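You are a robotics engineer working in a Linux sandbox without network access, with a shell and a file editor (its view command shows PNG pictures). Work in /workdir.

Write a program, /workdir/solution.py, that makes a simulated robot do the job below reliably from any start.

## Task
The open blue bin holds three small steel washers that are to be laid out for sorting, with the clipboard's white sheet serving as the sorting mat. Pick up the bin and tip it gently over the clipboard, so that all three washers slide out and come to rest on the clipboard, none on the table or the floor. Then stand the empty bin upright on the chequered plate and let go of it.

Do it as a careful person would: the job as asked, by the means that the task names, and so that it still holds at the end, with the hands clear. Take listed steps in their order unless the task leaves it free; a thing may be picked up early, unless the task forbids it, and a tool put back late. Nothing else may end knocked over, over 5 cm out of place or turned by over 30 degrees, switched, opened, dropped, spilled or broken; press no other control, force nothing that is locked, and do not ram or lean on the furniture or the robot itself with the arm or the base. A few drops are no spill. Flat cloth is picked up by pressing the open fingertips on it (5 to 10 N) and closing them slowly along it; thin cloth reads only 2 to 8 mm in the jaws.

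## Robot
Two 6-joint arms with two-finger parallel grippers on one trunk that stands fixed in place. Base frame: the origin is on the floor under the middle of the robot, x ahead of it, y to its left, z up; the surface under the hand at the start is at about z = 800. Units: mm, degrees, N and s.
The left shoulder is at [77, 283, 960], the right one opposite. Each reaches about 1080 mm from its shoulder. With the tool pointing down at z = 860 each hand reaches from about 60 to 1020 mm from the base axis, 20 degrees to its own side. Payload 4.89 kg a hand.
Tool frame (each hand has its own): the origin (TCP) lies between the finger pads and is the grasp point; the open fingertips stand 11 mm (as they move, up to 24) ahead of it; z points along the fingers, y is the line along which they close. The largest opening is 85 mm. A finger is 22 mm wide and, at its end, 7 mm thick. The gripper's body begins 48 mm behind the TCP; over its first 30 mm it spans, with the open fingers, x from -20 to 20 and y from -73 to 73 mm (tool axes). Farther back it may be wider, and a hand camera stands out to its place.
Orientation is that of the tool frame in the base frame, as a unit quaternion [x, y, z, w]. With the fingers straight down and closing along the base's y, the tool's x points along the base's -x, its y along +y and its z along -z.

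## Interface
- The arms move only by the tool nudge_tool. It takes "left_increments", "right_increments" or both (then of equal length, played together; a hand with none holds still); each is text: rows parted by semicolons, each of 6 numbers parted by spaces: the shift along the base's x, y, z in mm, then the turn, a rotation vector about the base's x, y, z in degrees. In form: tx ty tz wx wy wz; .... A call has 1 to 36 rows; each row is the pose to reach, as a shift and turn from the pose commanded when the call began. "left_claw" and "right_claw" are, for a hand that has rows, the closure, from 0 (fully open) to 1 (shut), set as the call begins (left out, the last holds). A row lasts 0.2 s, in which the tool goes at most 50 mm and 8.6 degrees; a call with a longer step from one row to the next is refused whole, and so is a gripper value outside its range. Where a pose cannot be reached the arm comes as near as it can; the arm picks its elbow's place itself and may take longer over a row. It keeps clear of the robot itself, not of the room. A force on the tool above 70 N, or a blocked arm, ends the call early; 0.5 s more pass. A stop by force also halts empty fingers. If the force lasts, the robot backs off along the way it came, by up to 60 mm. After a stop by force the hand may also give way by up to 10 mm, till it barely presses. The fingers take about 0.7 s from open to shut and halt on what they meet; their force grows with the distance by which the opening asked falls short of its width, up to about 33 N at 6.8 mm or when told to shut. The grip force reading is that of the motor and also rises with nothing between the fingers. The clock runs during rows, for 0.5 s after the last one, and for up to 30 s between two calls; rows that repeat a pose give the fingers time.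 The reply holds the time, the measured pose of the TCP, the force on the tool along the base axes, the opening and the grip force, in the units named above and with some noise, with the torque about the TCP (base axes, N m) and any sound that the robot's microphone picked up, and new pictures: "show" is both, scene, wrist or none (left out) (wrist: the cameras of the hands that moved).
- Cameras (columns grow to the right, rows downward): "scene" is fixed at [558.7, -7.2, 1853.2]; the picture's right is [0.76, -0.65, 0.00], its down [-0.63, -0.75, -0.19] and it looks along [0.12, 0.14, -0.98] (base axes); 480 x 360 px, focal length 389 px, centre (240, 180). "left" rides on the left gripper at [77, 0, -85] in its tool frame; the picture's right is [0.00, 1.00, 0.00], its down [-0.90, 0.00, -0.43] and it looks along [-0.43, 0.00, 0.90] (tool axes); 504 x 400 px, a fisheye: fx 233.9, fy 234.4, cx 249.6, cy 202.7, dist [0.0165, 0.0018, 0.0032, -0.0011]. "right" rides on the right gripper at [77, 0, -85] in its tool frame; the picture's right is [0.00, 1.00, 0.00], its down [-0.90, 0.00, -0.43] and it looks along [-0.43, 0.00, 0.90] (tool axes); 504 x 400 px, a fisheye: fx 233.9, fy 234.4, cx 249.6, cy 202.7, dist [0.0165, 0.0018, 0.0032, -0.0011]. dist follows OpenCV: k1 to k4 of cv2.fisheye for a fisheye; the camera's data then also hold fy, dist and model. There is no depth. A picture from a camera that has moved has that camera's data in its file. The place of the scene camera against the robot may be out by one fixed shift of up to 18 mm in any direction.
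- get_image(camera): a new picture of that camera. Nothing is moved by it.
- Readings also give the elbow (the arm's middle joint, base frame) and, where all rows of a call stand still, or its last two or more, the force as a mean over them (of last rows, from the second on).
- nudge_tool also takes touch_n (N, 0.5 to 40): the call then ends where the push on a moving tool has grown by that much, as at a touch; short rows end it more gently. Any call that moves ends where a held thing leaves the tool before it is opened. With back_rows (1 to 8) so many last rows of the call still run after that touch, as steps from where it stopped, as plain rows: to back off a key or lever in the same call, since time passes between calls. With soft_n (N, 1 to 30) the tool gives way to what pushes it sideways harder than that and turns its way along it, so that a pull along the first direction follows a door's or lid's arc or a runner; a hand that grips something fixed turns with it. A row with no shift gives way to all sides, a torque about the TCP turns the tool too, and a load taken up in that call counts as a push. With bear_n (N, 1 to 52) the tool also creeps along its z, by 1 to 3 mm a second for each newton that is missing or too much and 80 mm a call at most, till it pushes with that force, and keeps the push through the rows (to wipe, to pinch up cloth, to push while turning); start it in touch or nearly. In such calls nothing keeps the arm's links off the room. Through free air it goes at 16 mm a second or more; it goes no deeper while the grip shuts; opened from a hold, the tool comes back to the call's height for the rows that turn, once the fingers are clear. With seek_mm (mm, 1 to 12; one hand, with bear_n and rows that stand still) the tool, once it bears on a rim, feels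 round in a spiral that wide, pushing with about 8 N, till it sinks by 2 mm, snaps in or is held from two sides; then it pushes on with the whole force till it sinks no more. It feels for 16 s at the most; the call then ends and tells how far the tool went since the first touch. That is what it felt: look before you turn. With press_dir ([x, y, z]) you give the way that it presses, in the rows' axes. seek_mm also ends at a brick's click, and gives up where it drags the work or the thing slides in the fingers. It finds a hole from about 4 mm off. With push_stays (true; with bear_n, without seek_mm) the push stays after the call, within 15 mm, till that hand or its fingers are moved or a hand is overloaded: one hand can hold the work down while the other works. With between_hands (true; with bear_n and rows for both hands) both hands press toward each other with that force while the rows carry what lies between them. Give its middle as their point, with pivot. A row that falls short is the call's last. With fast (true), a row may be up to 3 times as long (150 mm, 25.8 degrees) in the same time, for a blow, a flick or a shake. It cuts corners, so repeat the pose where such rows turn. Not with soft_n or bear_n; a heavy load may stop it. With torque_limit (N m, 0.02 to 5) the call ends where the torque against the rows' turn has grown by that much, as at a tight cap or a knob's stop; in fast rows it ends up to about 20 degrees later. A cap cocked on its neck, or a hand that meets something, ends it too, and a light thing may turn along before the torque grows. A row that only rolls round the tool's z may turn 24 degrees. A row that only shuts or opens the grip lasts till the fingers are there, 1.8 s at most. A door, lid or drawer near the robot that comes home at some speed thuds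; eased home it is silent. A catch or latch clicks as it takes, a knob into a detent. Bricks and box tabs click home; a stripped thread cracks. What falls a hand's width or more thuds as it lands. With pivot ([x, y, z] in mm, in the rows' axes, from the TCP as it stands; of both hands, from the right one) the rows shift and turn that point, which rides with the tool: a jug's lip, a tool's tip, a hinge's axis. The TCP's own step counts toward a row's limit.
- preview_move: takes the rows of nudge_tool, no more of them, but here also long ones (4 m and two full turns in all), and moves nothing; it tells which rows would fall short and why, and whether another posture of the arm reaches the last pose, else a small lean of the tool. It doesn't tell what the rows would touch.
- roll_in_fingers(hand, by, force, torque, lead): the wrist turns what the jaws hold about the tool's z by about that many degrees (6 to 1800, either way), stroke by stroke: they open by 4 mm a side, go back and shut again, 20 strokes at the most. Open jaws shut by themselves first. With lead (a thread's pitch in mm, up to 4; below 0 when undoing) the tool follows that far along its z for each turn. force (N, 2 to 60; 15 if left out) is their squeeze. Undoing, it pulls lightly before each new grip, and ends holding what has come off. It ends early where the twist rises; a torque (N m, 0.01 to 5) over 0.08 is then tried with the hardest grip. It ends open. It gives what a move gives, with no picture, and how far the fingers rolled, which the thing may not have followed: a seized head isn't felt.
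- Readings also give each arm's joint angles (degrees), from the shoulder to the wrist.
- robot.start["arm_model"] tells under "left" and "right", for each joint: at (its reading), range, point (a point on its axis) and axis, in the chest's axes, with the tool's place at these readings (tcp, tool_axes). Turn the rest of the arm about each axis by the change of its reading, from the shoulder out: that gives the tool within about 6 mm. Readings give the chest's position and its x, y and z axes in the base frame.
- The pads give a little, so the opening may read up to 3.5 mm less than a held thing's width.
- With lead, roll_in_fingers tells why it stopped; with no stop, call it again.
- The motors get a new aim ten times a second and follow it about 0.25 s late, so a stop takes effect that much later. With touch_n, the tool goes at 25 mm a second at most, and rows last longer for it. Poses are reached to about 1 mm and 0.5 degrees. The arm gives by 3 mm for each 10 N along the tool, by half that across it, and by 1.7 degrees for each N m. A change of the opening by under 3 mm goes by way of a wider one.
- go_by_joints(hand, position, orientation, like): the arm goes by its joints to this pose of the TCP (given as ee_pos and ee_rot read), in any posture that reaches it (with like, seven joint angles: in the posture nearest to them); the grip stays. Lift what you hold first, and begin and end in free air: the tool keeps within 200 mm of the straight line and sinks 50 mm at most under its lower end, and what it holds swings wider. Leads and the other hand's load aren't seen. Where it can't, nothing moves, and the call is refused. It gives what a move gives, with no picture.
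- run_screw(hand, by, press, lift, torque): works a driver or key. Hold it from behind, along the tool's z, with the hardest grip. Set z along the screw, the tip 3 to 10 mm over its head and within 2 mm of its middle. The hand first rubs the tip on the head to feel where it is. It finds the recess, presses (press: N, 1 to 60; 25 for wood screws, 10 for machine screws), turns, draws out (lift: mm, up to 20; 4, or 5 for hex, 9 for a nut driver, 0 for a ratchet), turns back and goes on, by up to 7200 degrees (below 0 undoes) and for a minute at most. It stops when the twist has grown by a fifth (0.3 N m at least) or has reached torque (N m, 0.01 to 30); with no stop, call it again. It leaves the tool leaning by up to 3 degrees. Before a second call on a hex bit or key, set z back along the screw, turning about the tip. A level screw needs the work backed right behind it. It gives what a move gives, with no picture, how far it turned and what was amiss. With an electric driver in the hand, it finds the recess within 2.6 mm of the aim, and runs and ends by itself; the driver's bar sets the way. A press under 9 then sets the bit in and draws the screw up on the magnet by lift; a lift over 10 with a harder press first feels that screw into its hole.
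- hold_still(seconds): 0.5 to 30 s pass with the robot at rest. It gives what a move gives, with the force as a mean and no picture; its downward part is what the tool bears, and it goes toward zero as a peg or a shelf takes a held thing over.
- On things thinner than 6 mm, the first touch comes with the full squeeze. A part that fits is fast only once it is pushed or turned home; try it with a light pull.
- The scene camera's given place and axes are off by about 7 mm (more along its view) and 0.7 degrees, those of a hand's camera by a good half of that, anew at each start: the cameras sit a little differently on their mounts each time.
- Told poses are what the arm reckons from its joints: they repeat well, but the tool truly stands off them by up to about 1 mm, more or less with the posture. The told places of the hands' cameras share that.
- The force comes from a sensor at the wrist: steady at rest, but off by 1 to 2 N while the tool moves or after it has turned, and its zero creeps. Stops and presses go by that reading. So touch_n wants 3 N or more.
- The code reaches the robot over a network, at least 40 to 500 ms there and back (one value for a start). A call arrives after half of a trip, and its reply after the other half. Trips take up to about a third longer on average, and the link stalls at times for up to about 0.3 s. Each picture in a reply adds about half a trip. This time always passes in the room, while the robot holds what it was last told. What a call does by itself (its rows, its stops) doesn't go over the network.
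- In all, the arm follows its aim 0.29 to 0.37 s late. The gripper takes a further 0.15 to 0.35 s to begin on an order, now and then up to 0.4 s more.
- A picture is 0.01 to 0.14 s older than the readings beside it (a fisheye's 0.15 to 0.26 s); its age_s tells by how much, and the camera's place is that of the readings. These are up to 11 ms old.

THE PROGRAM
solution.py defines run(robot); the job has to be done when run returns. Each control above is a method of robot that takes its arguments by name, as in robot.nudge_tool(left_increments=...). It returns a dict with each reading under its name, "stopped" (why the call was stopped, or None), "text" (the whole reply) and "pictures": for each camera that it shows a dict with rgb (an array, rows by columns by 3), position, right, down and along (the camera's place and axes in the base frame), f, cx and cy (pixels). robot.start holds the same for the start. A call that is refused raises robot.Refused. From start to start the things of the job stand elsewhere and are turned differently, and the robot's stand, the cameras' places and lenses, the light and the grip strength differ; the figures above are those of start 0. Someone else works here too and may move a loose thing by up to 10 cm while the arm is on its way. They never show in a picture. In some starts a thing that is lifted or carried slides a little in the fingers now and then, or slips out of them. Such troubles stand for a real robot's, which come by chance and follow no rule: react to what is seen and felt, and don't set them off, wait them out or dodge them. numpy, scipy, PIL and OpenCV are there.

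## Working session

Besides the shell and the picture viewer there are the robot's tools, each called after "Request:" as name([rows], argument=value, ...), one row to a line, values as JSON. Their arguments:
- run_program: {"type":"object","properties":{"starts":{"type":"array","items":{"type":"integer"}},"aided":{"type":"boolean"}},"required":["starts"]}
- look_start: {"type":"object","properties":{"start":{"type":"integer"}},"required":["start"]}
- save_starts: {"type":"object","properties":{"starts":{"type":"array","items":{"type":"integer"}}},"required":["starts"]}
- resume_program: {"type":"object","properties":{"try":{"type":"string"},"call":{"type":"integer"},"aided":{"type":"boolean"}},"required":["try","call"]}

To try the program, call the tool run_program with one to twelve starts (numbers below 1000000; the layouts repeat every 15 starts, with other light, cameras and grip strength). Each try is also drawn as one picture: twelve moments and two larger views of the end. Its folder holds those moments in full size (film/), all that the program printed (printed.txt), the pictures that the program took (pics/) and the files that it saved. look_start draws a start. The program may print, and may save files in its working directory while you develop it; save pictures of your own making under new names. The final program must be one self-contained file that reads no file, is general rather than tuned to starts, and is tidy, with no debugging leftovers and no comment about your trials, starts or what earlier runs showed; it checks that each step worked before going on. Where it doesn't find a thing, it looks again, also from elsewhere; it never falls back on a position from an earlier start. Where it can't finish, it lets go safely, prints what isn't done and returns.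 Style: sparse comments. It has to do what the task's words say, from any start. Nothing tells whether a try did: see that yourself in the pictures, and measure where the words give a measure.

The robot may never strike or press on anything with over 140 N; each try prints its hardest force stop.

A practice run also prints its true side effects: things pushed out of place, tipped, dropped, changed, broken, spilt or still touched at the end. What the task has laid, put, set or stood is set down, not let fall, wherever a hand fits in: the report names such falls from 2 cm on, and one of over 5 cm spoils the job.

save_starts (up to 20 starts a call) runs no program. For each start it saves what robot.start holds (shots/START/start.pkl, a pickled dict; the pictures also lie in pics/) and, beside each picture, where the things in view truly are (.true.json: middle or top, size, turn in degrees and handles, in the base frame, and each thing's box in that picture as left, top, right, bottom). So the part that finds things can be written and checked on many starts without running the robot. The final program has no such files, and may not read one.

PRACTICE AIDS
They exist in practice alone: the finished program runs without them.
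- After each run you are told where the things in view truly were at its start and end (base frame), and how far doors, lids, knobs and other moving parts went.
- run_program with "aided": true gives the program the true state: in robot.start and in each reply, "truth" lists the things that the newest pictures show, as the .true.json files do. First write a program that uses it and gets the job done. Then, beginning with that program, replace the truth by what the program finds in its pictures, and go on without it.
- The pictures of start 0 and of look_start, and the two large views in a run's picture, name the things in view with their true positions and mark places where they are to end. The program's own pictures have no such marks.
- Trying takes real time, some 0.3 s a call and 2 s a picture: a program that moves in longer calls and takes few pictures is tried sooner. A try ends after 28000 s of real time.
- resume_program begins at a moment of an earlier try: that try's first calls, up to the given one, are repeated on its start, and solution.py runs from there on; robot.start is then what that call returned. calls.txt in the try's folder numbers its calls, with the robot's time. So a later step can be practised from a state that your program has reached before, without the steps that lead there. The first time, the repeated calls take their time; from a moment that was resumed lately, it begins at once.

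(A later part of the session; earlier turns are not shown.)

Request:
run_program(starts=[30,31,32,33,34,35,36,37,38,39,43,44], aided=true)

```text
start 30: the program ran to its end; ended at 165 s after 95 calls; force stops 0; side effects: chequer plate was pushed out of place; picture: runs/017_start30/film.png
truly, at the start (base frame, mm): parts bin middle [730.0, -119.0, 862.0], turned 90.0 degrees; clipboard middle [579.0, 144.0, 809.0], turned 5.0 degrees; washer middle [745.0, -139.0, 805.0], turned -90.0 degrees; washer middle [730.0, -99.0, 805.0], turned -90.0 degrees; washer middle [710.0, -129.0, 805.0], turned -90.0 degrees; chequered calibration plate middle [960.0, 193.0, 810.0], turned 49.0 degrees
truly, at the end (base frame, mm): parts bin middle [733.0, -118.0, 862.0], turned 115.0 degrees; clipboard middle [579.0, 144.0, 809.0], turned 5.0 degrees; washer middle [597.0, 77.0, 806.0], turned -30.0 degrees; washer middle [558.0, 116.0, 806.0], turned -1.0 degrees; washer middle [582.0, 117.0, 806.0], turned -68.0 degrees; chequered calibration plate middle [1183.0, 96.0, 799.0], turned -5.0 degrees
truly, parts that move: upper clamp knob turns from 0 (shut) to 180 (open) degrees: 0 at the start, 0 to 0 on the way, 0 at the end
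Stopped: could not find the plate.
Not done: the bin does not stand on the plate.

start 31: the program ran to its end; ended at 335 s after 201 calls; force stops 0; side effects: chequer plate was pushed out of place; clipboard was pushed out of place; picture: runs/017_start31/film.png
truly, at the start (base frame, mm): parts bin middle [730.0, -271.0, 862.0], turned 90.0 degrees; clipboard middle [581.0, 13.0, 809.0], turned 0.0 degrees; washer middle [745.0, -291.0, 805.0], turned -90.0 degrees; washer middle [730.0, -251.0, 805.0], turned -90.0 degrees; washer middle [710.0, -281.0, 805.0], turned -90.0 degrees; chequered calibration plate middle [914.0, 101.0, 810.0], turned -26.0 degrees; upper clamp knob middle [589.0, -645.0, 1109.0], turned to 0.0 degrees (shut 0.0, open 180.0)
truly, at the end (base frame, mm): parts bin middle [738.0, -253.0, 862.0], turned 66.0 degrees; clipboard middle [583.0, 112.0, 809.0], turned 15.0 degrees; washer middle [646.0, 215.0, 806.0], turned -82.0 degrees; washer middle [562.0, 197.0, 806.0], turned -91.0 degrees; washer middle [617.0, 229.0, 806.0], turned 1.0 degrees; chequered calibration plate middle [1066.0, 215.0, 810.0], turned -37.0 degrees; camera swivel middle [530.0, -681.0, 1404.0], turned to -0.0 degrees (shut -75.0, open 30.0); depth camera middle [549.0, -670.0, 1475.0], turned to 20.0 degrees (shut 0.0, open 35.0); upper clamp knob middle [589.0, -645.0, 1109.0], turned to 0.0 degrees (shut 0.0, open 180.0); capture button middle [605.0, -659.0, 1513.0], slid to -0.0 (shut 0.0, open 3.0)
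truly, parts that move: upper clamp knob turns from 0 (shut) to 180 (open) degrees: 0 at the start, 0 to 0 on the way, 0 at the end; camera swivel turns from -75 (shut) to 30 (open) degrees: -0 at the start, -0 to -0 on the way, -0 at the end; depth camera turns from 0 (shut) to 35 (open) degrees: 20 at the start, 20 to 20 on the way, 20 at the end; capture button slides from 0 (shut) to 3 (open) mm: -0 at the start, -0 to -0 on the way, -0 at the end
Stopped: too many tries failed.
Not done: the bin does not stand on the plate.

start 32: the program ran to its end; ended at 123 s after 71 calls; force stops 0; side effects: none; picture: runs/017_start32/film.png
truly, at the start (base frame, mm): parts bin middle [780.0, -39.0, 862.0], turned 90.0 degrees; clipboard middle [626.0, 208.0, 809.0], turned -3.0 degrees; washer middle [795.0, -59.0, 805.0], turned -90.0 degrees; washer middle [780.0, -19.0, 805.0], turned -90.0 degrees; washer middle [760.0, -49.0, 805.0], turned -90.0 degrees; chequered calibration plate middle [1116.0, 286.0, 810.0], turned 80.0 degrees
truly, at the end (base frame, mm): parts bin middle [1121.0, 283.0, 882.0], turned 126.0 degrees; clipboard middle [626.0, 208.0, 809.0], turned -3.0 degrees; washer middle [651.0, 176.0, 806.0], turned -32.0 degrees; washer middle [597.0, 192.0, 806.0], turned 0.0 degrees; washer middle [626.0, 181.0, 806.0], turned 29.0 degrees; chequered calibration plate middle [1116.0, 286.0, 810.0], turned 80.0 degrees; camera swivel middle [580.0, -681.0, 1404.0], turned to -0.0 degrees (shut -75.0, open 30.0); depth camera middle [599.0, -670.0, 1475.0], turned to 20.0 degrees (shut 0.0, open 35.0); upper clamp knob middle [639.0, -645.0, 1109.0], turned to 0.0 degrees (shut 0.0, open 180.0)
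truly, parts that move: camera swivel turns from -75 (shut) to 30 (open) degrees: -0 at the start, -0 to -0 on the way, -0 at the end; depth camera turns from 0 (shut) to 35 (open) degrees: 20 at the start, 20 to 20 on the way, 20 at the end; upper clamp knob turns from 0 (shut) to 180 (open) degrees: 0 at the start, 0 to 0 on the way, 0 at the end

start 33: the program ran to its end; ended at 69 s after 42 calls; force stops 0; side effects: parts bin blue tipped; washer on the floor; picture: runs/017_start33/film.png
truly, at the start (base frame, mm): parts bin middle [680.0, -375.0, 862.0], turned 90.0 degrees; clipboard middle [570.0, -35.0, 809.0], turned 6.0 degrees; washer middle [695.0, -395.0, 805.0], turned -90.0 degrees; washer middle [680.0, -355.0, 805.0], turned -90.0 degrees; washer middle [660.0, -385.0, 805.0], turned -90.0 degrees; chequered calibration plate middle [856.0, 47.0, 810.0], turned -19.0 degrees; upper clamp knob middle [539.0, -745.0, 1109.0], turned to 0.0 degrees (shut 0.0, open 180.0)
truly, at the end (base frame, mm): clipboard middle [570.0, -35.0, 809.0], turned 6.0 degrees; chequered calibration plate middle [856.0, 47.0, 810.0], turned -19.0 degrees
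truly, parts that move: upper clamp knob turns from 0 (shut) to 180 (open) degrees: 0 at the start, 0 to 0 on the way, 0 at the end
Stopped: could not find the bin.
Not done: the washers have not been tipped onto the clipboard.
Not done: the bin does not stand on the plate.

start 34: the program ran to its end; ended at 114 s after 49 calls; force stops 0; side effects: none; picture: runs/017_start34/film.png
truly, at the start (base frame, mm): parts bin middle [828.0, -140.0, 862.0], turned 90.0 degrees; clipboard middle [629.0, 187.0, 809.0], turned -126.0 degrees; washer middle [843.0, -160.0, 805.0], turned -90.0 degrees; washer middle [828.0, -120.0, 805.0], turned -90.0 degrees; washer middle [808.0, -150.0, 805.0], turned -90.0 degrees; chequered calibration plate middle [1093.0, 244.0, 810.0], turned 141.0 degrees
truly, at the end (base frame, mm): parts bin middle [1095.0, 248.0, 882.0], turned 51.0 degrees; clipboard middle [629.0, 187.0, 809.0], turned -126.0 degrees; washer middle [611.0, 226.0, 806.0], turned 52.0 degrees; washer middle [588.0, 179.0, 806.0], turned 60.0 degrees; washer middle [604.0, 197.0, 806.0], turned 62.0 degrees; chequered calibration plate middle [1093.0, 244.0, 810.0], turned 141.0 degrees; camera swivel middle [530.0, -731.0, 1404.0], turned to -0.0 degrees (shut -75.0, open 30.0)
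truly, parts that move: camera swivel turns from -75 (shut) to 30 (open) degrees: -0 at the start, -0 to -0 on the way, -0 at the end

start 35: the program ran to its end; ended at 80 s after 51 calls; force stops 0; side effects: none; picture: runs/017_start35/film.png
truly, at the start (base frame, mm): parts bin middle [680.0, -261.0, 862.0], turned 90.0 degrees; clipboard middle [623.0, 70.0, 809.0], turned 140.0 degrees; washer middle [695.0, -281.0, 805.0], turned -90.0 degrees; washer middle [680.0, -241.0, 805.0], turned -90.0 degrees; washer middle [660.0, -271.0, 805.0], turned -90.0 degrees; chequered calibration plate middle [937.0, 171.0, 810.0], turned 103.0 degrees
truly, at the end (base frame, mm): parts bin middle [934.0, 169.0, 882.0], turned 103.0 degrees; clipboard middle [623.0, 70.0, 809.0], turned 140.0 degrees; washer middle [588.0, 95.0, 806.0], turned -25.0 degrees; washer middle [641.0, 111.0, 806.0], turned 151.0 degrees; washer middle [670.0, 77.0, 806.0], turned 120.0 degrees; chequered calibration plate middle [937.0, 171.0, 810.0], turned 103.0 degrees; camera swivel middle [480.0, -681.0, 1404.0], turned to -0.0 degrees (shut -75.0, open 30.0); upper clamp knob middle [539.0, -646.0, 1109.0], turned to 0.0 degrees (shut 0.0, open 180.0); depth camera middle [499.0, -670.0, 1475.0], turned to 20.0 degrees (shut 0.0, open 35.0)
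truly, parts that move: upper clamp knob turns from 0 (shut) to 180 (open) degrees: 0 at the start, 0 to 0 on the way, 0 at the end; camera swivel turns from -75 (shut) to 30 (open) degrees: -0 at the start, -0 to -0 on the way, -0 at the end; depth camera turns from 0 (shut) to 35 (open) degrees: 20 at the start, 20 to 20 on the way, 20 at the end

start 36: the program ran to its end; ended at 118 s after 64 calls; force stops 0; side effects: none; picture: runs/017_start36/film.png
truly, at the start (base frame, mm): parts bin middle [730.0, -170.0, 862.0], turned 90.0 degrees; clipboard middle [630.0, 143.0, 809.0], turned 54.0 degrees; washer middle [745.0, -190.0, 805.0], turned -90.0 degrees; washer middle [730.0, -150.0, 805.0], turned -90.0 degrees; washer middle [710.0, -180.0, 805.0], turned -90.0 degrees; chequered calibration plate middle [988.0, 108.0, 810.0], turned 20.0 degrees
truly, at the end (base frame, mm): parts bin middle [987.0, 117.0, 882.0], turned 109.0 degrees; clipboard middle [630.0, 143.0, 809.0], turned 54.0 degrees; washer middle [686.0, 142.0, 806.0], turned -41.0 degrees; washer middle [655.0, 132.0, 806.0], turned 12.0 degrees; washer middle [689.0, 113.0, 806.0], turned 37.0 degrees; chequered calibration plate middle [988.0, 108.0, 810.0], turned 20.0 degrees; camera swivel middle [530.0, -731.0, 1404.0], turned to -0.0 degrees (shut -75.0, open 30.0)
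truly, parts that move: camera swivel turns from -75 (shut) to 30 (open) degrees: -0 at the start, -0 to -0 on the way, -0 at the end

start 37: the program ran to its end; ended at 100 s after 63 calls; force stops 0; side effects: none; picture: runs/017_start37/film.png
truly, at the start (base frame, mm): parts bin middle [745.0, -190.0, 862.0], turned 90.0 degrees; clipboard middle [555.0, 94.0, 809.0], turned -19.0 degrees; washer middle [760.0, -210.0, 805.0], turned -90.0 degrees; washer middle [745.0, -170.0, 805.0], turned -90.0 degrees; washer middle [725.0, -200.0, 805.0], turned -90.0 degrees; chequered calibration plate middle [879.0, 312.0, 810.0], turned 77.0 degrees
truly, at the end (base frame, mm): parts bin middle [881.0, 314.0, 882.0], turned 167.0 degrees; clipboard middle [555.0, 94.0, 809.0], turned -19.0 degrees; washer middle [585.0, 84.0, 806.0], turned -15.0 degrees; washer middle [538.0, 75.0, 806.0], turned -23.0 degrees; washer middle [558.0, 62.0, 806.0], turned 49.0 degrees; chequered calibration plate middle [879.0, 312.0, 810.0], turned 77.0 degrees

start 38: the program ran to its end; ended at 117 s after 65 calls; force stops 0; side effects: none; picture: runs/017_start38/film.png
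truly, at the start (base frame, mm): parts bin middle [730.0, -231.0, 862.0], turned 90.0 degrees; clipboard middle [604.0, 112.0, 809.0], turned 17.0 degrees; washer middle [745.0, -251.0, 805.0], turned -90.0 degrees; washer middle [730.0, -211.0, 805.0], turned -90.0 degrees; washer middle [710.0, -241.0, 805.0], turned -90.0 degrees; chequered calibration plate middle [1028.0, 34.0, 810.0], turned -98.0 degrees
truly, at the end (base frame, mm): parts bin middle [1024.0, 26.0, 882.0], turned 173.0 degrees; clipboard middle [604.0, 112.0, 809.0], turned 17.0 degrees; washer middle [632.0, 114.0, 806.0], turned 43.0 degrees; washer middle [588.0, 90.0, 806.0], turned 44.0 degrees; washer middle [609.0, 103.0, 806.0], turned 59.0 degrees; chequered calibration plate middle [1033.0, 38.0, 810.0], turned -97.0 degrees; camera swivel middle [530.0, -731.0, 1404.0], turned to -0.0 degrees (shut -75.0, open 30.0)
truly, parts that move: camera swivel turns from -75 (shut) to 30 (open) degrees: -0 at the start, -0 to -0 on the way, -0 at the end

start 39: the program ran to its end; ended at 101 s after 59 calls; force stops 0; side effects: none; picture: runs/017_start39/film.png
truly, at the start (base frame, mm): parts bin middle [784.0, -140.0, 862.0], turned 90.0 degrees; clipboard middle [621.0, 199.0, 809.0], turned -89.0 degrees; washer middle [799.0, -160.0, 805.0], turned -90.0 degrees; washer middle [784.0, -120.0, 805.0], turned -90.0 degrees; washer middle [764.0, -150.0, 805.0], turned -90.0 degrees; chequered calibration plate middle [1041.0, 247.0, 810.0], turned -80.0 degrees
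truly, at the end (base frame, mm): parts bin middle [1046.0, 255.0, 882.0], turned 9.0 degrees; clipboard middle [621.0, 199.0, 809.0], turned -89.0 degrees; washer middle [601.0, 200.0, 806.0], turned 74.0 degrees; washer middle [579.0, 153.0, 806.0], turned 81.0 degrees; washer middle [577.0, 190.0, 806.0], turned 26.0 degrees; chequered calibration plate middle [1041.0, 247.0, 810.0], turned -80.0 degrees; camera swivel middle [530.0, -731.0, 1404.0], turned to -0.0 degrees (shut -75.0, open 30.0)
truly, parts that move: camera swivel turns from -75 (shut) to 30 (open) degrees: -0 at the start, -0 to -0 on the way, -0 at the end; upper clamp knob turns from 0 (shut) to 180 (open) degrees: 0 at the start, 0 to 0 on the way, 0 at the end

start 43: the program ran to its end; ended at 94 s after 53 calls; force stops 0; side effects: none; picture: runs/017_start43/film.png
truly, at the start (base frame, mm): parts bin middle [687.0, -190.0, 862.0], turned 90.0 degrees; clipboard middle [587.0, 100.0, 809.0], turned 0.0 degrees; washer middle [702.0, -210.0, 805.0], turned -90.0 degrees; washer middle [687.0, -170.0, 805.0], turned -90.0 degrees; washer middle [667.0, -200.0, 805.0], turned -90.0 degrees; chequered calibration plate middle [896.0, 155.0, 810.0], turned 19.0 degrees
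truly, at the end (base frame, mm): parts bin middle [890.0, 164.0, 882.0], turned 109.0 degrees; clipboard middle [587.0, 100.0, 809.0], turned 0.0 degrees; washer middle [606.0, 65.0, 806.0], turned -9.0 degrees; washer middle [560.0, 103.0, 806.0], turned 2.0 degrees; washer middle [585.0, 79.0, 806.0], turned 1.0 degrees; chequered calibration plate middle [896.0, 155.0, 810.0], turned 19.0 degrees
Not confirmed: only 2 of 3 washers were seen on the clipboard.

start 44: the program ran to its end; ended at 123 s after 79 calls; force stops 0; side effects: parts bin blue tipped; picture: runs/017_start44/film.png
truly, at the start (base frame, mm): parts bin middle [730.0, -53.0, 862.0], turned 90.0 degrees; clipboard middle [601.0, 203.0, 809.0], turned -14.0 degrees; washer middle [745.0, -73.0, 805.0], turned -90.0 degrees; washer middle [730.0, -33.0, 805.0], turned -90.0 degrees; washer middle [710.0, -63.0, 805.0], turned -90.0 degrees; chequered calibration plate middle [927.0, 401.0, 810.0], turned -178.0 degrees
truly, at the end (base frame, mm): parts bin middle [599.0, 162.0, 921.0], turned -179.0 degrees; clipboard middle [601.0, 203.0, 809.0], turned -14.0 degrees; washer middle [611.0, 123.0, 809.0], turned 18.0 degrees; washer middle [548.0, 124.0, 809.0], turned 81.0 degrees; washer middle [578.0, 122.0, 809.0], turned 104.0 degrees; chequered calibration plate middle [927.0, 401.0, 810.0], turned -178.0 degrees; camera swivel middle [530.0, -681.0, 1404.0], turned to -0.0 degrees (shut -75.0, open 30.0); depth camera middle [549.0, -670.0, 1475.0], turned to 20.0 degrees (shut 0.0, open 35.0); upper clamp knob middle [589.0, -645.0, 1109.0], turned to 0.0 degrees (shut 0.0, open 180.0)
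truly, parts that move: upper clamp knob turns from 0 (shut) to 180 (open) degrees: 0 at the start, 0 to 0 on the way, 0 at the end; camera swivel turns from -75 (shut) to 30 (open) degrees: -0 at the start, -0 to -0 on the way, -0 at the end; depth camera turns from 0 (shut) to 35 (open) degrees: 20 at the start, 20 to 20 on the way, 20 at the end
Stopped: too many tries failed.
Not done: the washers have not been tipped onto the clipboard.
Not done: the bin does not stand on the plate.
```

```bash
cd /workdir && cut -c1-160 runs/017_start30/trace.txt | head -120
```

```text
HOOK ('shallow', 20)
  0.0 #0 find bin 0.97 <722 -122 y0>
  0.0 #0 find sheet 1.08 <570 136 y4>
  0.0 #0 find plate 1.05 <950 184 y49>
  0.0 #0 grasp left <-15 72 93.9 y-180.0 t142.0 r0.0> <722 -122 y0> <570 136 y4> <950 184 y49> [1034.5, 481.5]
  0.0 #0 travel right 0.00
           TRUE parts bin [730.0, -119.0, 862.0] 90.0 0
           TRUE clipboard [579.0, 144.0, 809.0] 5.0 0
           TRUE chequered [960.0, 193.0, 810.0] 49.0 0
  7.5 #1 travel left 0.14
 16.2 #4 refit 1.00 <733 -114 804.7 y0.2 t0.9 r0.6>
 23.3 #6 down True -4.61 894.60
 23.3 #7 refit 0.99 <734 -116 803.0 y0.1 t0.4 r-0.1>
           TRUE parts bin [730.0, -116.0, 863.0] 90.0 0
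 27.9 #10 closed 0.98 <735 -113 803.1 y-0.1 t0.4 r-0.3> <-17 69 112.8 y-179.7 t141.6 r-0.1> 3.20
           TRUE parts bin [730.0, -114.0, 919.0] 90.0 3
 30.4 #14 hold 1.00 <735 -111 897.9 y0.2 t2.3 r2.3> <-18 71 74.1 y179.9 t141.8 r1.3>
 33.1 #15 track sheet 0.30 0.30 <574 136 y4>
           TRUE parts bin [731.0, -116.0, 883.0] 90.0 1
 35.2 #16 to sheet 3.02 (75.06 [-0.0, 0.0, -0.0])
           TRUE parts bin [567.0, 87.0, 882.0] 165.0 1
 39.7 #20 hold 0.98 <564 92 861.7 y74.8 t0.1 r-0.0> <-17 69 73.9 y180.0 t141.8 r1.4>
 39.7 #20 track sheet 0.08 0.08 <574 136 y4>
           TRUE parts bin [559.0, 45.0, 937.0] 165.0 40
 45.1 #24 hold 0.85 <552 35 917.8 y75.0 t40.1 r0.1> <-18 69 74.4 y179.8 t141.4 r1.8>
 45.1 #24 track sheet 0.15 0.15 <574 136 y4>
           TRUE parts bin [554.0, 26.0, 957.0] 165.0 76
 50.5 #28 hold 0.85 <545 7 947.1 y75.1 t76.2 r0.2> <-19 68 74.3 y179.6 t141.2 r1.7>
 50.5 #28 track sheet 0.10 0.10 <574 136 y4>
           TRUE parts bin [577.0, 109.0, 970.0] 165.0 118
 58.9 #30 hold 0.81 <567 90 976.6 y74.9 t118.2 r0.4> <-18 69 73.5 y179.4 t141.9 r1.8>
           TRUE parts bin [554.0, 25.0, 970.0] 165.0 76
 62.3 #32 hold 0.84 <545 6 961.1 y74.8 t76.6 r-0.3> <-18 69 74.5 y179.8 t141.6 r1.8>
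 62.3 #32 washers 3 118.24
           TRUE parts bin [570.0, 86.0, 884.0] 165.0 0
 66.2 #36 hold 0.97 <567 91 863.1 y74.7 t0.4 r-0.1> <-18 68 73.6 y180.0 t142.2 r1.6>
 66.2 #36 track plate 0.67 0.66 <938 176 y49>
 66.2 #36 to plate 0.96 <938 176 y49>
           TRUE parts bin [938.0, 171.0, 882.0] 140.0 1
           TRUE chequered [1129.0, 141.0, 810.0] 54.0 0
 72.2 #40 hold 1.00 <939 176 861.8 y49.3 t0.6 r-0.2> <-17 70 74.0 y179.9 t142.3 r1.3>
 72.2 #40 track plate 0.01 0.21 None
           TRUE parts bin [734.0, -121.0, 883.0] 139.0 1
           TRUE chequered [1130.0, 139.0, 810.0] 54.0 0
 77.8 #42 hold 0.99 <734 -116 862.2 y49.3 t0.4 r0.2> <-17 69 73.6 y179.9 t142.0 r1.6>
           TRUE parts bin [735.0, -121.0, 863.0] 139.0 0
 80.9 #43 stopped stopped in row 9 (left hand): the force on the tool changed by as much as was asked; the commanded p
 80.9 #43 lowered True <735 -116 841.3 y49.4 t0.3 r-0.2>
 82.4 #44 stopped stopped in row 4 (left hand): the force on the tool changed by as much as was asked; the commanded p
 82.4 #44 lowered True <735 -116 841.3 y49.3 t0.1 r-0.1>
 87.0 #46 regrasp
 87.0 #49 track sheet 0.59 0.59 <582 144 y5>
 87.0 #49 find plate 0.34 <1090 124 y55>
 87.0 #49 grasp left <-40 72 93.9 y-180.0 t142.0 r0.0> <735 -116 841.3 y49.3 t0.1 r-0.1> <582 144 y5> <1090 124 y55> [1034.5, 481.5]
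 87.0 #49 travel left 0.24
 91.8 #51 refit 0.91 <734 -116 844.2 y49.6 t0.6 r0.3>
           TRUE parts bin [695.0, -189.0, 862.0] 139.0 0
 97.1 #52 down False -21.80 916.40
 97.1 #53 refit 0.94 <693 -185 843.3 y50.6 t2.6 r2.4>
 99.2 #54 regrasp
 99.2 #57 track sheet 0.60 0.65 <570 148 y6>
 99.2 #57 track plate 0.34 0.34 <1090 124 y55>
 99.2 #57 grasp left <-40 72 93.9 y-180.0 t142.0 r0.0> <693 -185 843.3 y50.6 t2.6 r2.4> <570 148 y6> <1090 124 y55> [1034.5, 481.5]
 99.2 #57 travel left 0.19
103.9 #59 refit 1.00 <694 -185 843.8 y49.5 t0.7 r0.6>
109.5 #60 down False -22.36 915.90
109.5 #61 refit 0.93 <696 -186 842.3 y49.4 t0.3 r-0.1>
112.7 #63 closed 1.00 <694 -184 842.6 y49.4 t0.2 r0.1> <-41 70 73.8 y-179.8 t141.6 r0.2> 3.20
           TRUE parts bin [692.0, -186.0, 877.0] 140.0 3
114.7 #67 hold 0.98 <692 -182 857.7 y49.8 t2.9 r2.9> <-41 72 72.9 y179.8 t141.9 r1.9>
114.7 #67 track plate 0.54 0.57 <1102 132 y55>
114.7 #67 to plate 4.10 <1102 132 y25>
           TRUE parts bin [1099.0, 128.0, 885.0] 115.0 0
           TRUE chequered [1182.0, 96.0, 806.0] -5.0 3
121.6 #71 hold 0.99 <1103 131 864.4 y25.1 t1.2 r-0.6> <-40 72 74.7 y179.7 t142.6 r1.7>
121.6 #71 track plate 0.01 0.15 None
           TRUE parts bin [734.0, -117.0, 882.0] 115.0 2
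           TRUE chequered [1183.0, 96.0, 799.0] -5.0 9
127.8 #73 hold 0.98 <739 -114 861.4 y25.1 t2.0 r0.3> <-42 72 75.0 y180.0 t144.8 r1.8>
           TRUE parts bin [733.0, -118.0, 863.0] 115.0 0
130.9 #74 stopped stopped in row 9 (left hand): the force on the tool changed by as much as was asked; the commanded p
130.9 #74 lowered True <738 -115 842.1 y24.9 t0.4 r-0.3>
132.4 #75 stopped stopped in row 3 (left hand): the force on the tool changed by as much as was asked; the commanded p
132.4 #75 lowered True <737 -115 842.1 y25.0 t0.2 r-0.1>
136.9 #77 regrasp
136.9 #80 track sheet 0.45 0.45 <582 140 y4>
136.9 #80 find plate 0.04 <798 -100 y119>
136.9 #80 travel left 0.00
145.9 #84 find plate 0.06 <750 -108 y119>
152.4 #89 find plate 0.04 <758 -108 y133>
159.5 #94 find plate 0.09 <1166 92 y175>
159.5 #94 travel left 0.00
```

View /workdir/runs/017_start30/film.png

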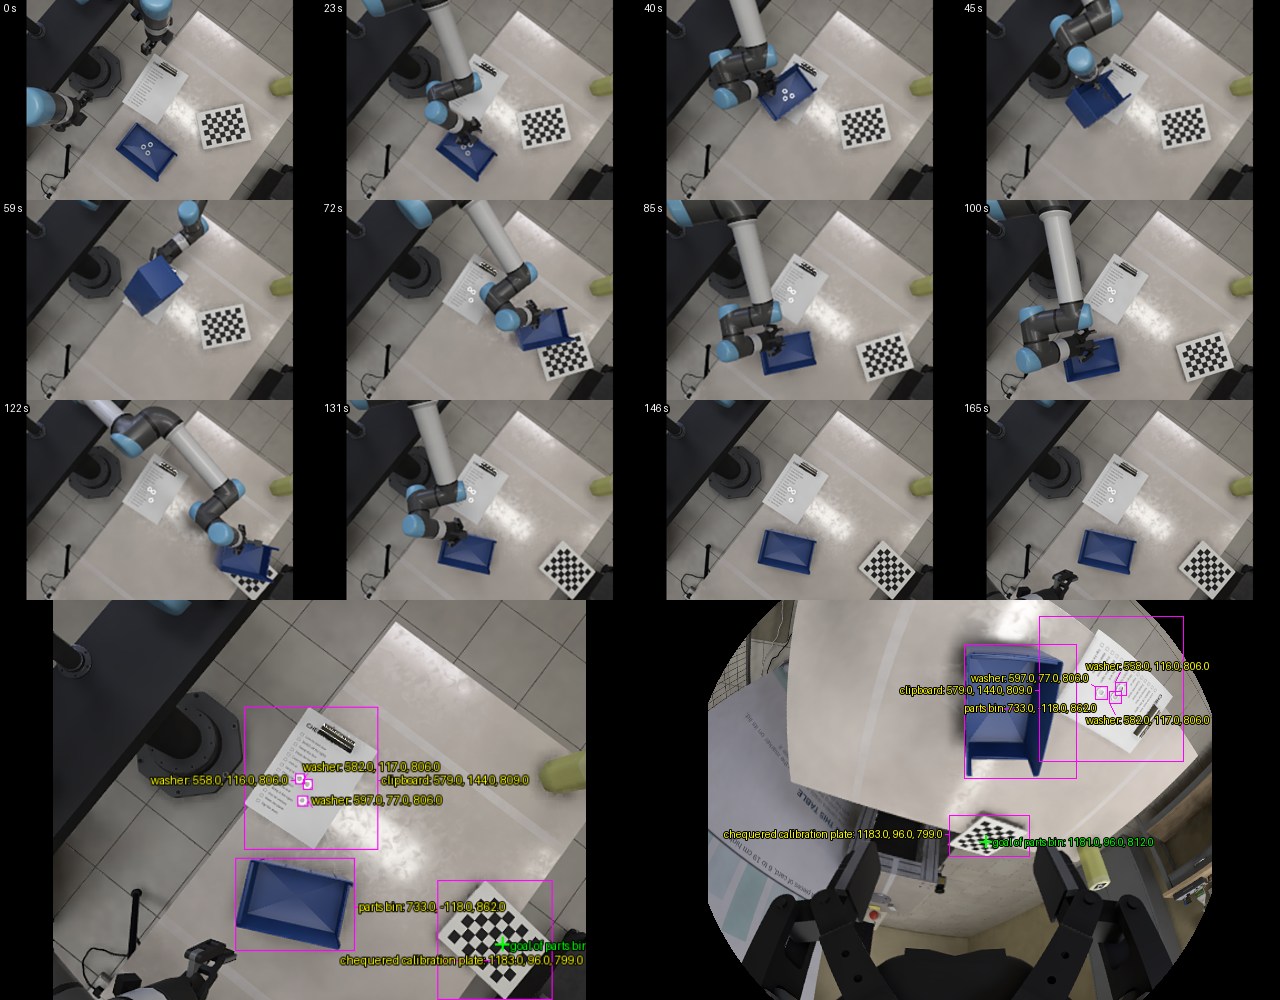

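```bash
cd /workdir && cut -c1-160 runs/017_start33/trace.txt | tail -32; cut -c1-160 runs/017_start44/trace.txt | sed -n '28,75p'
```

```text
           TRUE clipboard [570.0, -35.0, 809.0] 6.0 0
           TRUE chequered [856.0, 47.0, 810.0] -19.0 0
  8.0 #1 travel left 0.14
 16.8 #4 refit 1.00 <679 -377 798.3 y0.1 t0.1 r-0.1>
 21.4 #5 down True 2.19 894.20
 21.4 #6 refit 0.96 <679 -378 798.2 y0.1 t0.3 r0.0>
           TRUE parts bin [679.0, -378.0, 863.0] 89.0 0
 24.5 #8 closed 0.94 <678 -380 798.2 y-1.0 t0.6 r-0.6> <-16 74 96.7 y-179.2 t141.6 r0.2> 3.20
           TRUE parts bin [680.0, -376.0, 921.0] 90.0 2
 26.7 #12 hold 0.85 <680 -375 859.5 y-0.8 t1.2 r1.1> <-18 72 95.2 y-179.4 t141.5 r1.0>
 26.7 #12 track sheet 0.80 0.80 <566 -40 y6>
 26.7 #12 to sheet 4.83 (59.21 [-0.0, 0.0, -0.0])
           TRUE parts bin [552.0, -81.0, 923.0] 150.0 1
 31.9 #16 hold 0.86 <551 -80 860.8 y58.9 t0.5 r-0.1> <-20 70 95.9 y-179.1 t141.2 r0.6>
 31.9 #16 track sheet 0.21 0.21 <566 -40 y6>
           TRUE parts bin [544.0, -97.0, 967.0] 150.0 39
 36.4 #20 hold 0.80 <522 -130 918.1 y59.4 t39.5 r0.1> <-19 69 96.1 y-179.3 t141.2 r0.7>
 36.4 #20 track sheet 0.41 0.41 <566 -40 y5>
           TRUE parts bin [540.0, -105.0, 964.0] 149.0 76
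DROP NOW
           TRUE parts bin [325.0, 49.0, 128.0] -80.0 69
           TRUE parts bin [373.0, -21.0, 75.0] -22.0 87
           TRUE parts bin [374.0, -19.0, 75.0] -20.0 87
 46.6 #24 travel left 0.00
 52.3 #25 regrasp
 52.3 #28 track sheet 1.32 1.32 <566 -40 y5>
 52.3 #28 track plate 1.43 1.43 <850 48 y161>
 52.3 #28 find bin 0.00 None
 52.3 #31 find bin 0.00 None
 59.0 #36 find bin 0.00 None
 64.6 #41 find bin 0.00 None
 64.6 #41 travel left 0.00
 41.4 #25 track sheet 0.19 0.19 <598 196 y-14>
           TRUE parts bin [595.0, 165.0, 942.0] -179.0 99
DROP NOW
           TRUE parts bin [599.0, 162.0, 921.0] -179.0 89
 52.2 #29 travel left 1.19
 58.8 #30 regrasp
 58.8 #33 track sheet 0.27 0.27 <598 192 y-15>
 58.8 #33 track plate 1.17 1.17 <930 396 y2>
 58.8 #33 find bin 0.93 <599 95 916.3 y91.6 t87.9 r0.2>
 58.8 #33 grasp left <-15 -72 93.9 y-180.0 t142.0 r0.0> <599 95 916.3 y91.6 t87.9 r0.2> <598 192 y-15> <930 396 y2> [1075.8, 574.2]
 58.8 #33 travel left 0.24
 70.3 #35 refit 0.18 <611 142 892.3 y112.4 t79.5 r-2.8>
 70.3 #35 regrasp
 70.3 #38 track sheet 0.14 0.14 <598 192 y-15>
 70.3 #38 track plate 0.69 0.69 <930 396 y2>
 70.3 #38 find bin 0.77 <598 97 915.2 y90.6 t87.8 r-0.5>
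 70.3 #38 grasp left <-15 -72 93.9 y-180.0 t142.0 r0.0> <598 97 915.2 y90.6 t87.8 r-0.5> <598 192 y-15> <930 396 y2> [1075.8, 574.2]
 70.3 #38 travel left 0.15
 76.3 #40 refit 0.17 <610 141 888.5 y113.5 t79.4 r-4.3>
 76.3 #40 regrasp
 76.3 #43 track sheet 0.14 0.14 <598 192 y-15>
 76.3 #43 track plate 0.69 0.69 <930 396 y2>
 76.3 #43 find bin 0.77 <599 97 915.7 y90.8 t87.6 r-0.7>
 76.3 #43 grasp left <-15 -72 93.9 y-180.0 t142.0 r0.0> <599 97 915.7 y90.8 t87.6 r-0.7> <598 192 y-15> <930 396 y2> [1075.8, 574.2]
 76.3 #43 travel left 0.15
 82.1 #45 refit 0.21 <614 151 896.7 y123.5 t83.0 r-4.6>
 82.1 #45 regrasp
 82.1 #48 track sheet 0.14 0.14 <598 192 y-15>
 82.1 #48 track plate 0.69 0.69 <930 396 y2>
 82.1 #48 find bin 0.78 <599 97 915.4 y90.6 t87.8 r-0.4>
 82.1 #48 grasp left <-15 -72 93.9 y-180.0 t142.0 r0.0> <599 97 915.4 y90.6 t87.8 r-0.4> <598 192 y-15> <930 396 y2> [1075.8, 574.2]
 82.1 #48 travel left 0.14
 87.3 #50 refit 0.20 <615 152 896.3 y123.7 t82.5 r-4.8>
 87.3 #50 regrasp
 87.3 #53 track sheet 0.14 0.14 <598 192 y-15>
 87.3 #53 track plate 0.69 0.69 <930 396 y2>
 87.3 #53 find bin 0.79 <598 97 915.7 y90.6 t87.7 r-0.5>
 87.3 #53 grasp left <-15 -72 93.9 y-180.0 t142.0 r0.0> <598 97 915.7 y90.6 t87.7 r-0.5> <598 192 y-15> <930 396 y2> [1075.8, 574.2]
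 87.3 #53 travel left 0.14
 92.5 #55 refit 0.21 <610 141 886.9 y113.3 t79.1 r-4.1>
 92.5 #55 regrasp
 92.5 #58 track sheet 0.14 0.14 <598 192 y-15>
 92.5 #58 track plate 0.69 0.69 <930 396 y2>
 92.5 #58 find bin 0.77 <599 97 915.2 y90.6 t88.0 r-0.2>
 92.5 #58 grasp left <-15 -72 93.9 y-180.0 t142.0 r0.0> <599 97 915.2 y90.6 t88.0 r-0.2> <598 192 y-15> <930 396 y2> [1075.8, 574.2]
 92.5 #58 travel left 0.16
 98.3 #60 refit 0.21 <614 152 896.0 y123.4 t83.2 r-4.4>
 98.3 #60 regrasp
```

View /workdir/runs/017_start33/film.png

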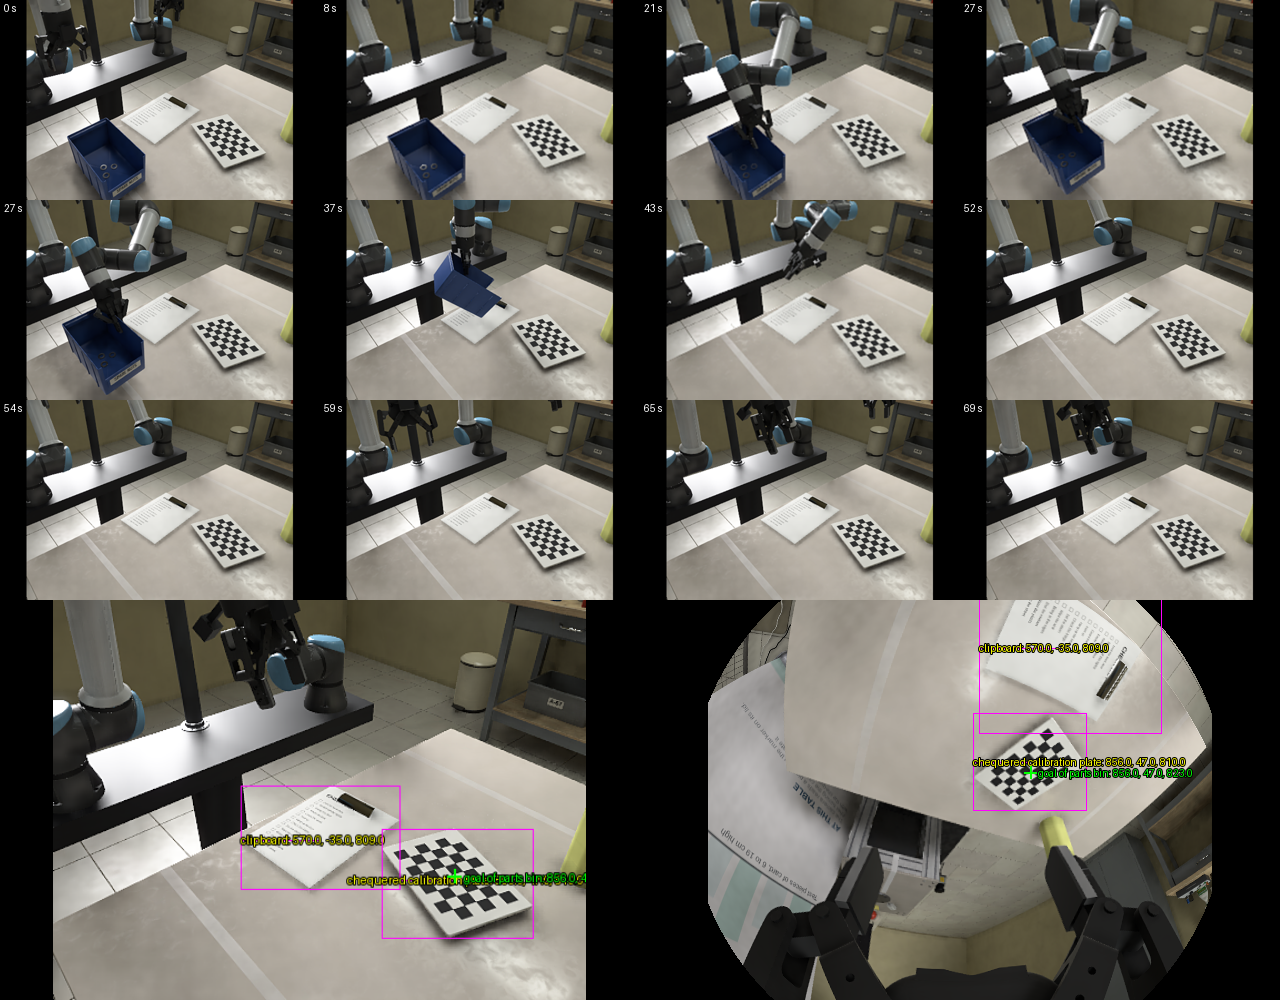

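View /workdir/runs/017_start44/film.png

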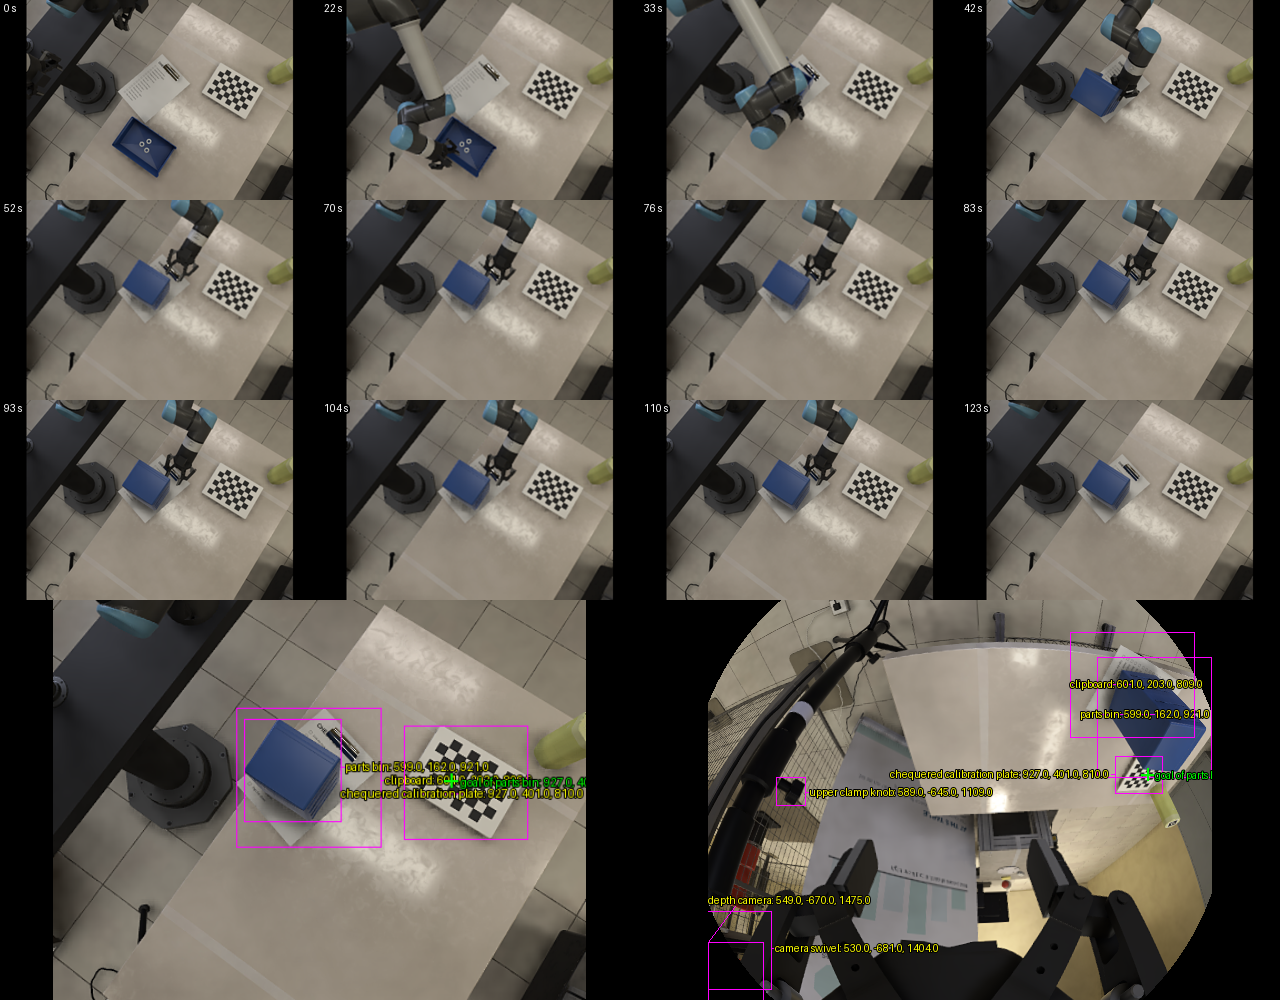

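```bash
cd /workdir && ls runs | wc -l; grep -l "left the tool\|leaves the tool\|slipped" runs/*/printed.txt runs/*/trace.txt 2>/dev/null; grep -h -B6 -A3 "left the tool" runs/*/printed.txt runs/*/trace.txt | cut -c1-170 | head -90; python3 summ.py 017; ls runs/017_start44/pics | grep png | tr '\n' ' '
```

```text
55
runs/011_start10/printed.txt
runs/011_start7/printed.txt
left joints allow a turn about the tool's z of: [240.0, -100.0]
chest position: [-0.3, 0.2, 960.1]
chest axes: [[1.0, 0.0, 0.0002], [0.0, 1.0, 0.0], [-0.0002, 0.0, 1.0]]
stopped in row 21 (left hand): the force on the tool changed by as much as was asked; the commanded pose now lies on the row's line, as far along as the tool got
 51.7 #27 hold 0.84 <602 -230 893.1 yaw -167.5 tilt 58.5 roll 0.3> <-5 77 145.2 yaw 179.3 tilt 164.3 roll -0.5> 2.80 (0.50 1.30 -0.30)
           TRUE parts bin [776.0, -365.0, 866.0] -106.0 1
 58.4 #28 stopped stopped in row 29 (left hand): the held thing left the tool; the commanded pose is now the measured one time: 58.4
left_ee_pos: [541.2, -328.7, 1027.4]
left_ee_rot: [-0.008, 0.9, 0.009, 0.437]
left_contact_force: [0.5, 0.8, 1.5]
--
right_grip_force: 0.1
right_joint angles: [-5.1, -30.0, 0.0, 100.0, 99.9, 89.9, -0.2]
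right_elbow: [-151.0, -394.0, 1328.0]
left joints allow a turn about the tool's z of: [220.0, -120.0]
chest position: [0.2, 0.3, 960.1]
chest axes: [[1.0, 0.0001, -0.0002], [-0.0001, 1.0, -0.0002], [0.0002, 0.0002, 1.0]]
stopped in row 29 (left hand): the held thing left the tool; the commanded pose is now the measured one
           TRUE parts bin [774.0, -369.0, 862.0] -106.0 0
Traceback (most recent call last):
--
 27.5 #11 hold 0.66 <754 -182 844.0 yaw 0.1 tilt 1.6 roll 1.6> <-17 71 109.1 yaw -179.9 tilt 134.7 roll 1.8> 3.10 (0.40 0.20 -4.40)
           TRUE parts bin [746.0, -186.0, 911.0] 90.0 2
 27.5 #14 hold 0.64 <754 -181 844.0 yaw 0.2 tilt 1.7 roll 1.7> <-16 71 108.9 yaw 179.9 tilt 134.8 roll 1.9> 3.10 (0.40 0.20 -4.40)
 27.5 #14 track sheet 0.77 0.77 <550 88 805.0 yaw -19.0 tilt 0.0 roll 0.0>
 27.5 #14 pour 2.04 (60.24 [-0.0, 0.0, -0.0])
           TRUE parts bin [651.0, -116.0, 866.0] 97.0 3
 33.7 #15 stopped stopped in row 9 (left hand): the held thing left the tool; the commanded pose is now the measured one time: 33.7
left_ee_pos: [576.7, -4.4, 954.8]
left_ee_rot: [0.881, 0.275, 0.373, -0.093]
left_contact_force: [1.3, -0.2, -1.2]
--
right_grip_force: 0.1
right_joint angles: [-4.9, -29.9, 0.0, 100.0, 100.1, 90.2, 0.2]
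right_elbow: [-149.8, -394.7, 1328.1]
left joints allow a turn about the tool's z of: [60.0, -280.0]
chest position: [0.5, -0.3, 960.1]
chest axes: [[1.0, 0.0002, -0.0007], [-0.0002, 1.0, 0.0002], [0.0007, -0.0002, 1.0]]
stopped in row 9 (left hand): the held thing left the tool; the commanded pose is now the measured one
 44.6 #18 regrasp
 44.6 #21 grasp left <-15 72 108.4 yaw -180.0 tilt 135.0 roll 0.0> <647 -112 800.0 yaw 6.2 tilt 0.0 roll 0.0> <550 88 805.0 yaw -19.0 tilt 0.0 roll 0.0> <874 312 820.0 ya
 55.3 #23 standing 0.74 <659 -111 798.8 yaw 6.1 tilt 1.0 roll 0.9>
017_start30 down T -4.61 z894.60 w3/118 LOST-plate low T 841.3 low T 841.3 REGRASP@87.0 down F -21.80 z916.40 REGRASP@99.2 down F -22.36 z915.90 LOST-plate low T 842.1 low T 842.1 REGRASP@136.9 MOVED-chequered
017_start31 down T -1.14 z893.10 [t31 x-4 z+1 r+9] w3/116 low T 855.5 low T 854.9 W3 down T 4.23 z893.70 low T 799.6 REGRASP@131.3 down T -0.81 z894.00 low T 800.3 REGRASP@156.3 down T -1.28 z893.70 low T 800.2 REGRASP@180.7 down T 0.64 z893.40 low T 799.9 REGRASP@204.5 down T 1.17 z893.30 low T 799.0 REGRASP@228.5 down T -0.87 z893.70 low T 800.5 REGRASP@253.0 down T -1.17 z893.30 low T 799.7 REGRASP@277.1 down T -0.85 z893.60 low T 798.9 REGRASP@301.6 down T -1.24 z894.00 low T 799.8 REGRASP@326.0 MOVED-clipboard MOVED-chequered
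017_start32 down T -7.29 z898.70 REGRASP@46.1 down T -2.43 z903.20 w2/119 w3/125 low T 817.0 W3
017_start33 down T 2.19 z894.20 REGRASP@52.3
017_start34 REGRASP@14.6 down T 0.25 z894.20 w3/119 low T 820.2 W3
017_start35 down T 3.24 z893.00 [t1 x+0 z+9 r+1] w3/119 low T 825.9 W3
017_start36 down T 2.42 z894.00 REGRASP@36.6 down T -3.92 z894.20 [t0 x-3 z+5 r+0] w3/117 [t3 x-3 z+5 r+3] [t3 x+7 z-3 r+1] low T 824.9 W3
017_start37 down T -8.23 z894.10 REGRASP@39.3 down T 0.40 z900.00 q0.68 w3/120 low T 820.8 W3
017_start38 down T -2.10 z898.20 w3/119 REGRASP@81.2 down T -3.51 z904.20 low T 819.1 W3 MOVED-chequered
017_start39 down T -2.40 z893.60 w3/120 low T 822.7 W3
017_start43 down T -0.00 z894.20 [t1 x-2 z+5 r+1] w2/119 w2/123 low T 820.7 W2
017_start44 down T -6.98 z894.60 REGRASP@58.8 REGRASP@70.3 REGRASP@76.3 REGRASP@82.1 REGRASP@87.3 REGRASP@92.5 REGRASP@98.3 REGRASP@104.2 REGRASP@109.7 REGRASP@114.9
000_left.png 000_right.png 000_scene.png 006_left.png 010_left.png 012_left.png 014_scene.png 015_left.png 016_right.png 019_scene.png 020_left.png 021_right.png 023_scene.png 024_left.png 025_right.png 027_scene.png 028_left.png 029_right.png 038_scene.png 039_left.png 040_right.png 043_left.png 044_scene.png 045_left.png 046_right.png 049_left.png 050_scene.png 051_left.png 052_right.png 055_left.png 056_scene.png 057_left.png 058_right.png 060_left.png 061_scene.png 062_left.png 063_right.png 065_left.png 066_scene.png 067_left.png 068_right.png 071_left.png 072_scene.png 073_left.png 074_right.png 077_left.png 078_scene.png 079_left.png 080_right.png 082_left.png 083_scene.png 084_left.png 085_right.png 087_left.png 088_scene.png 089_left.png 090_right.png 
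```

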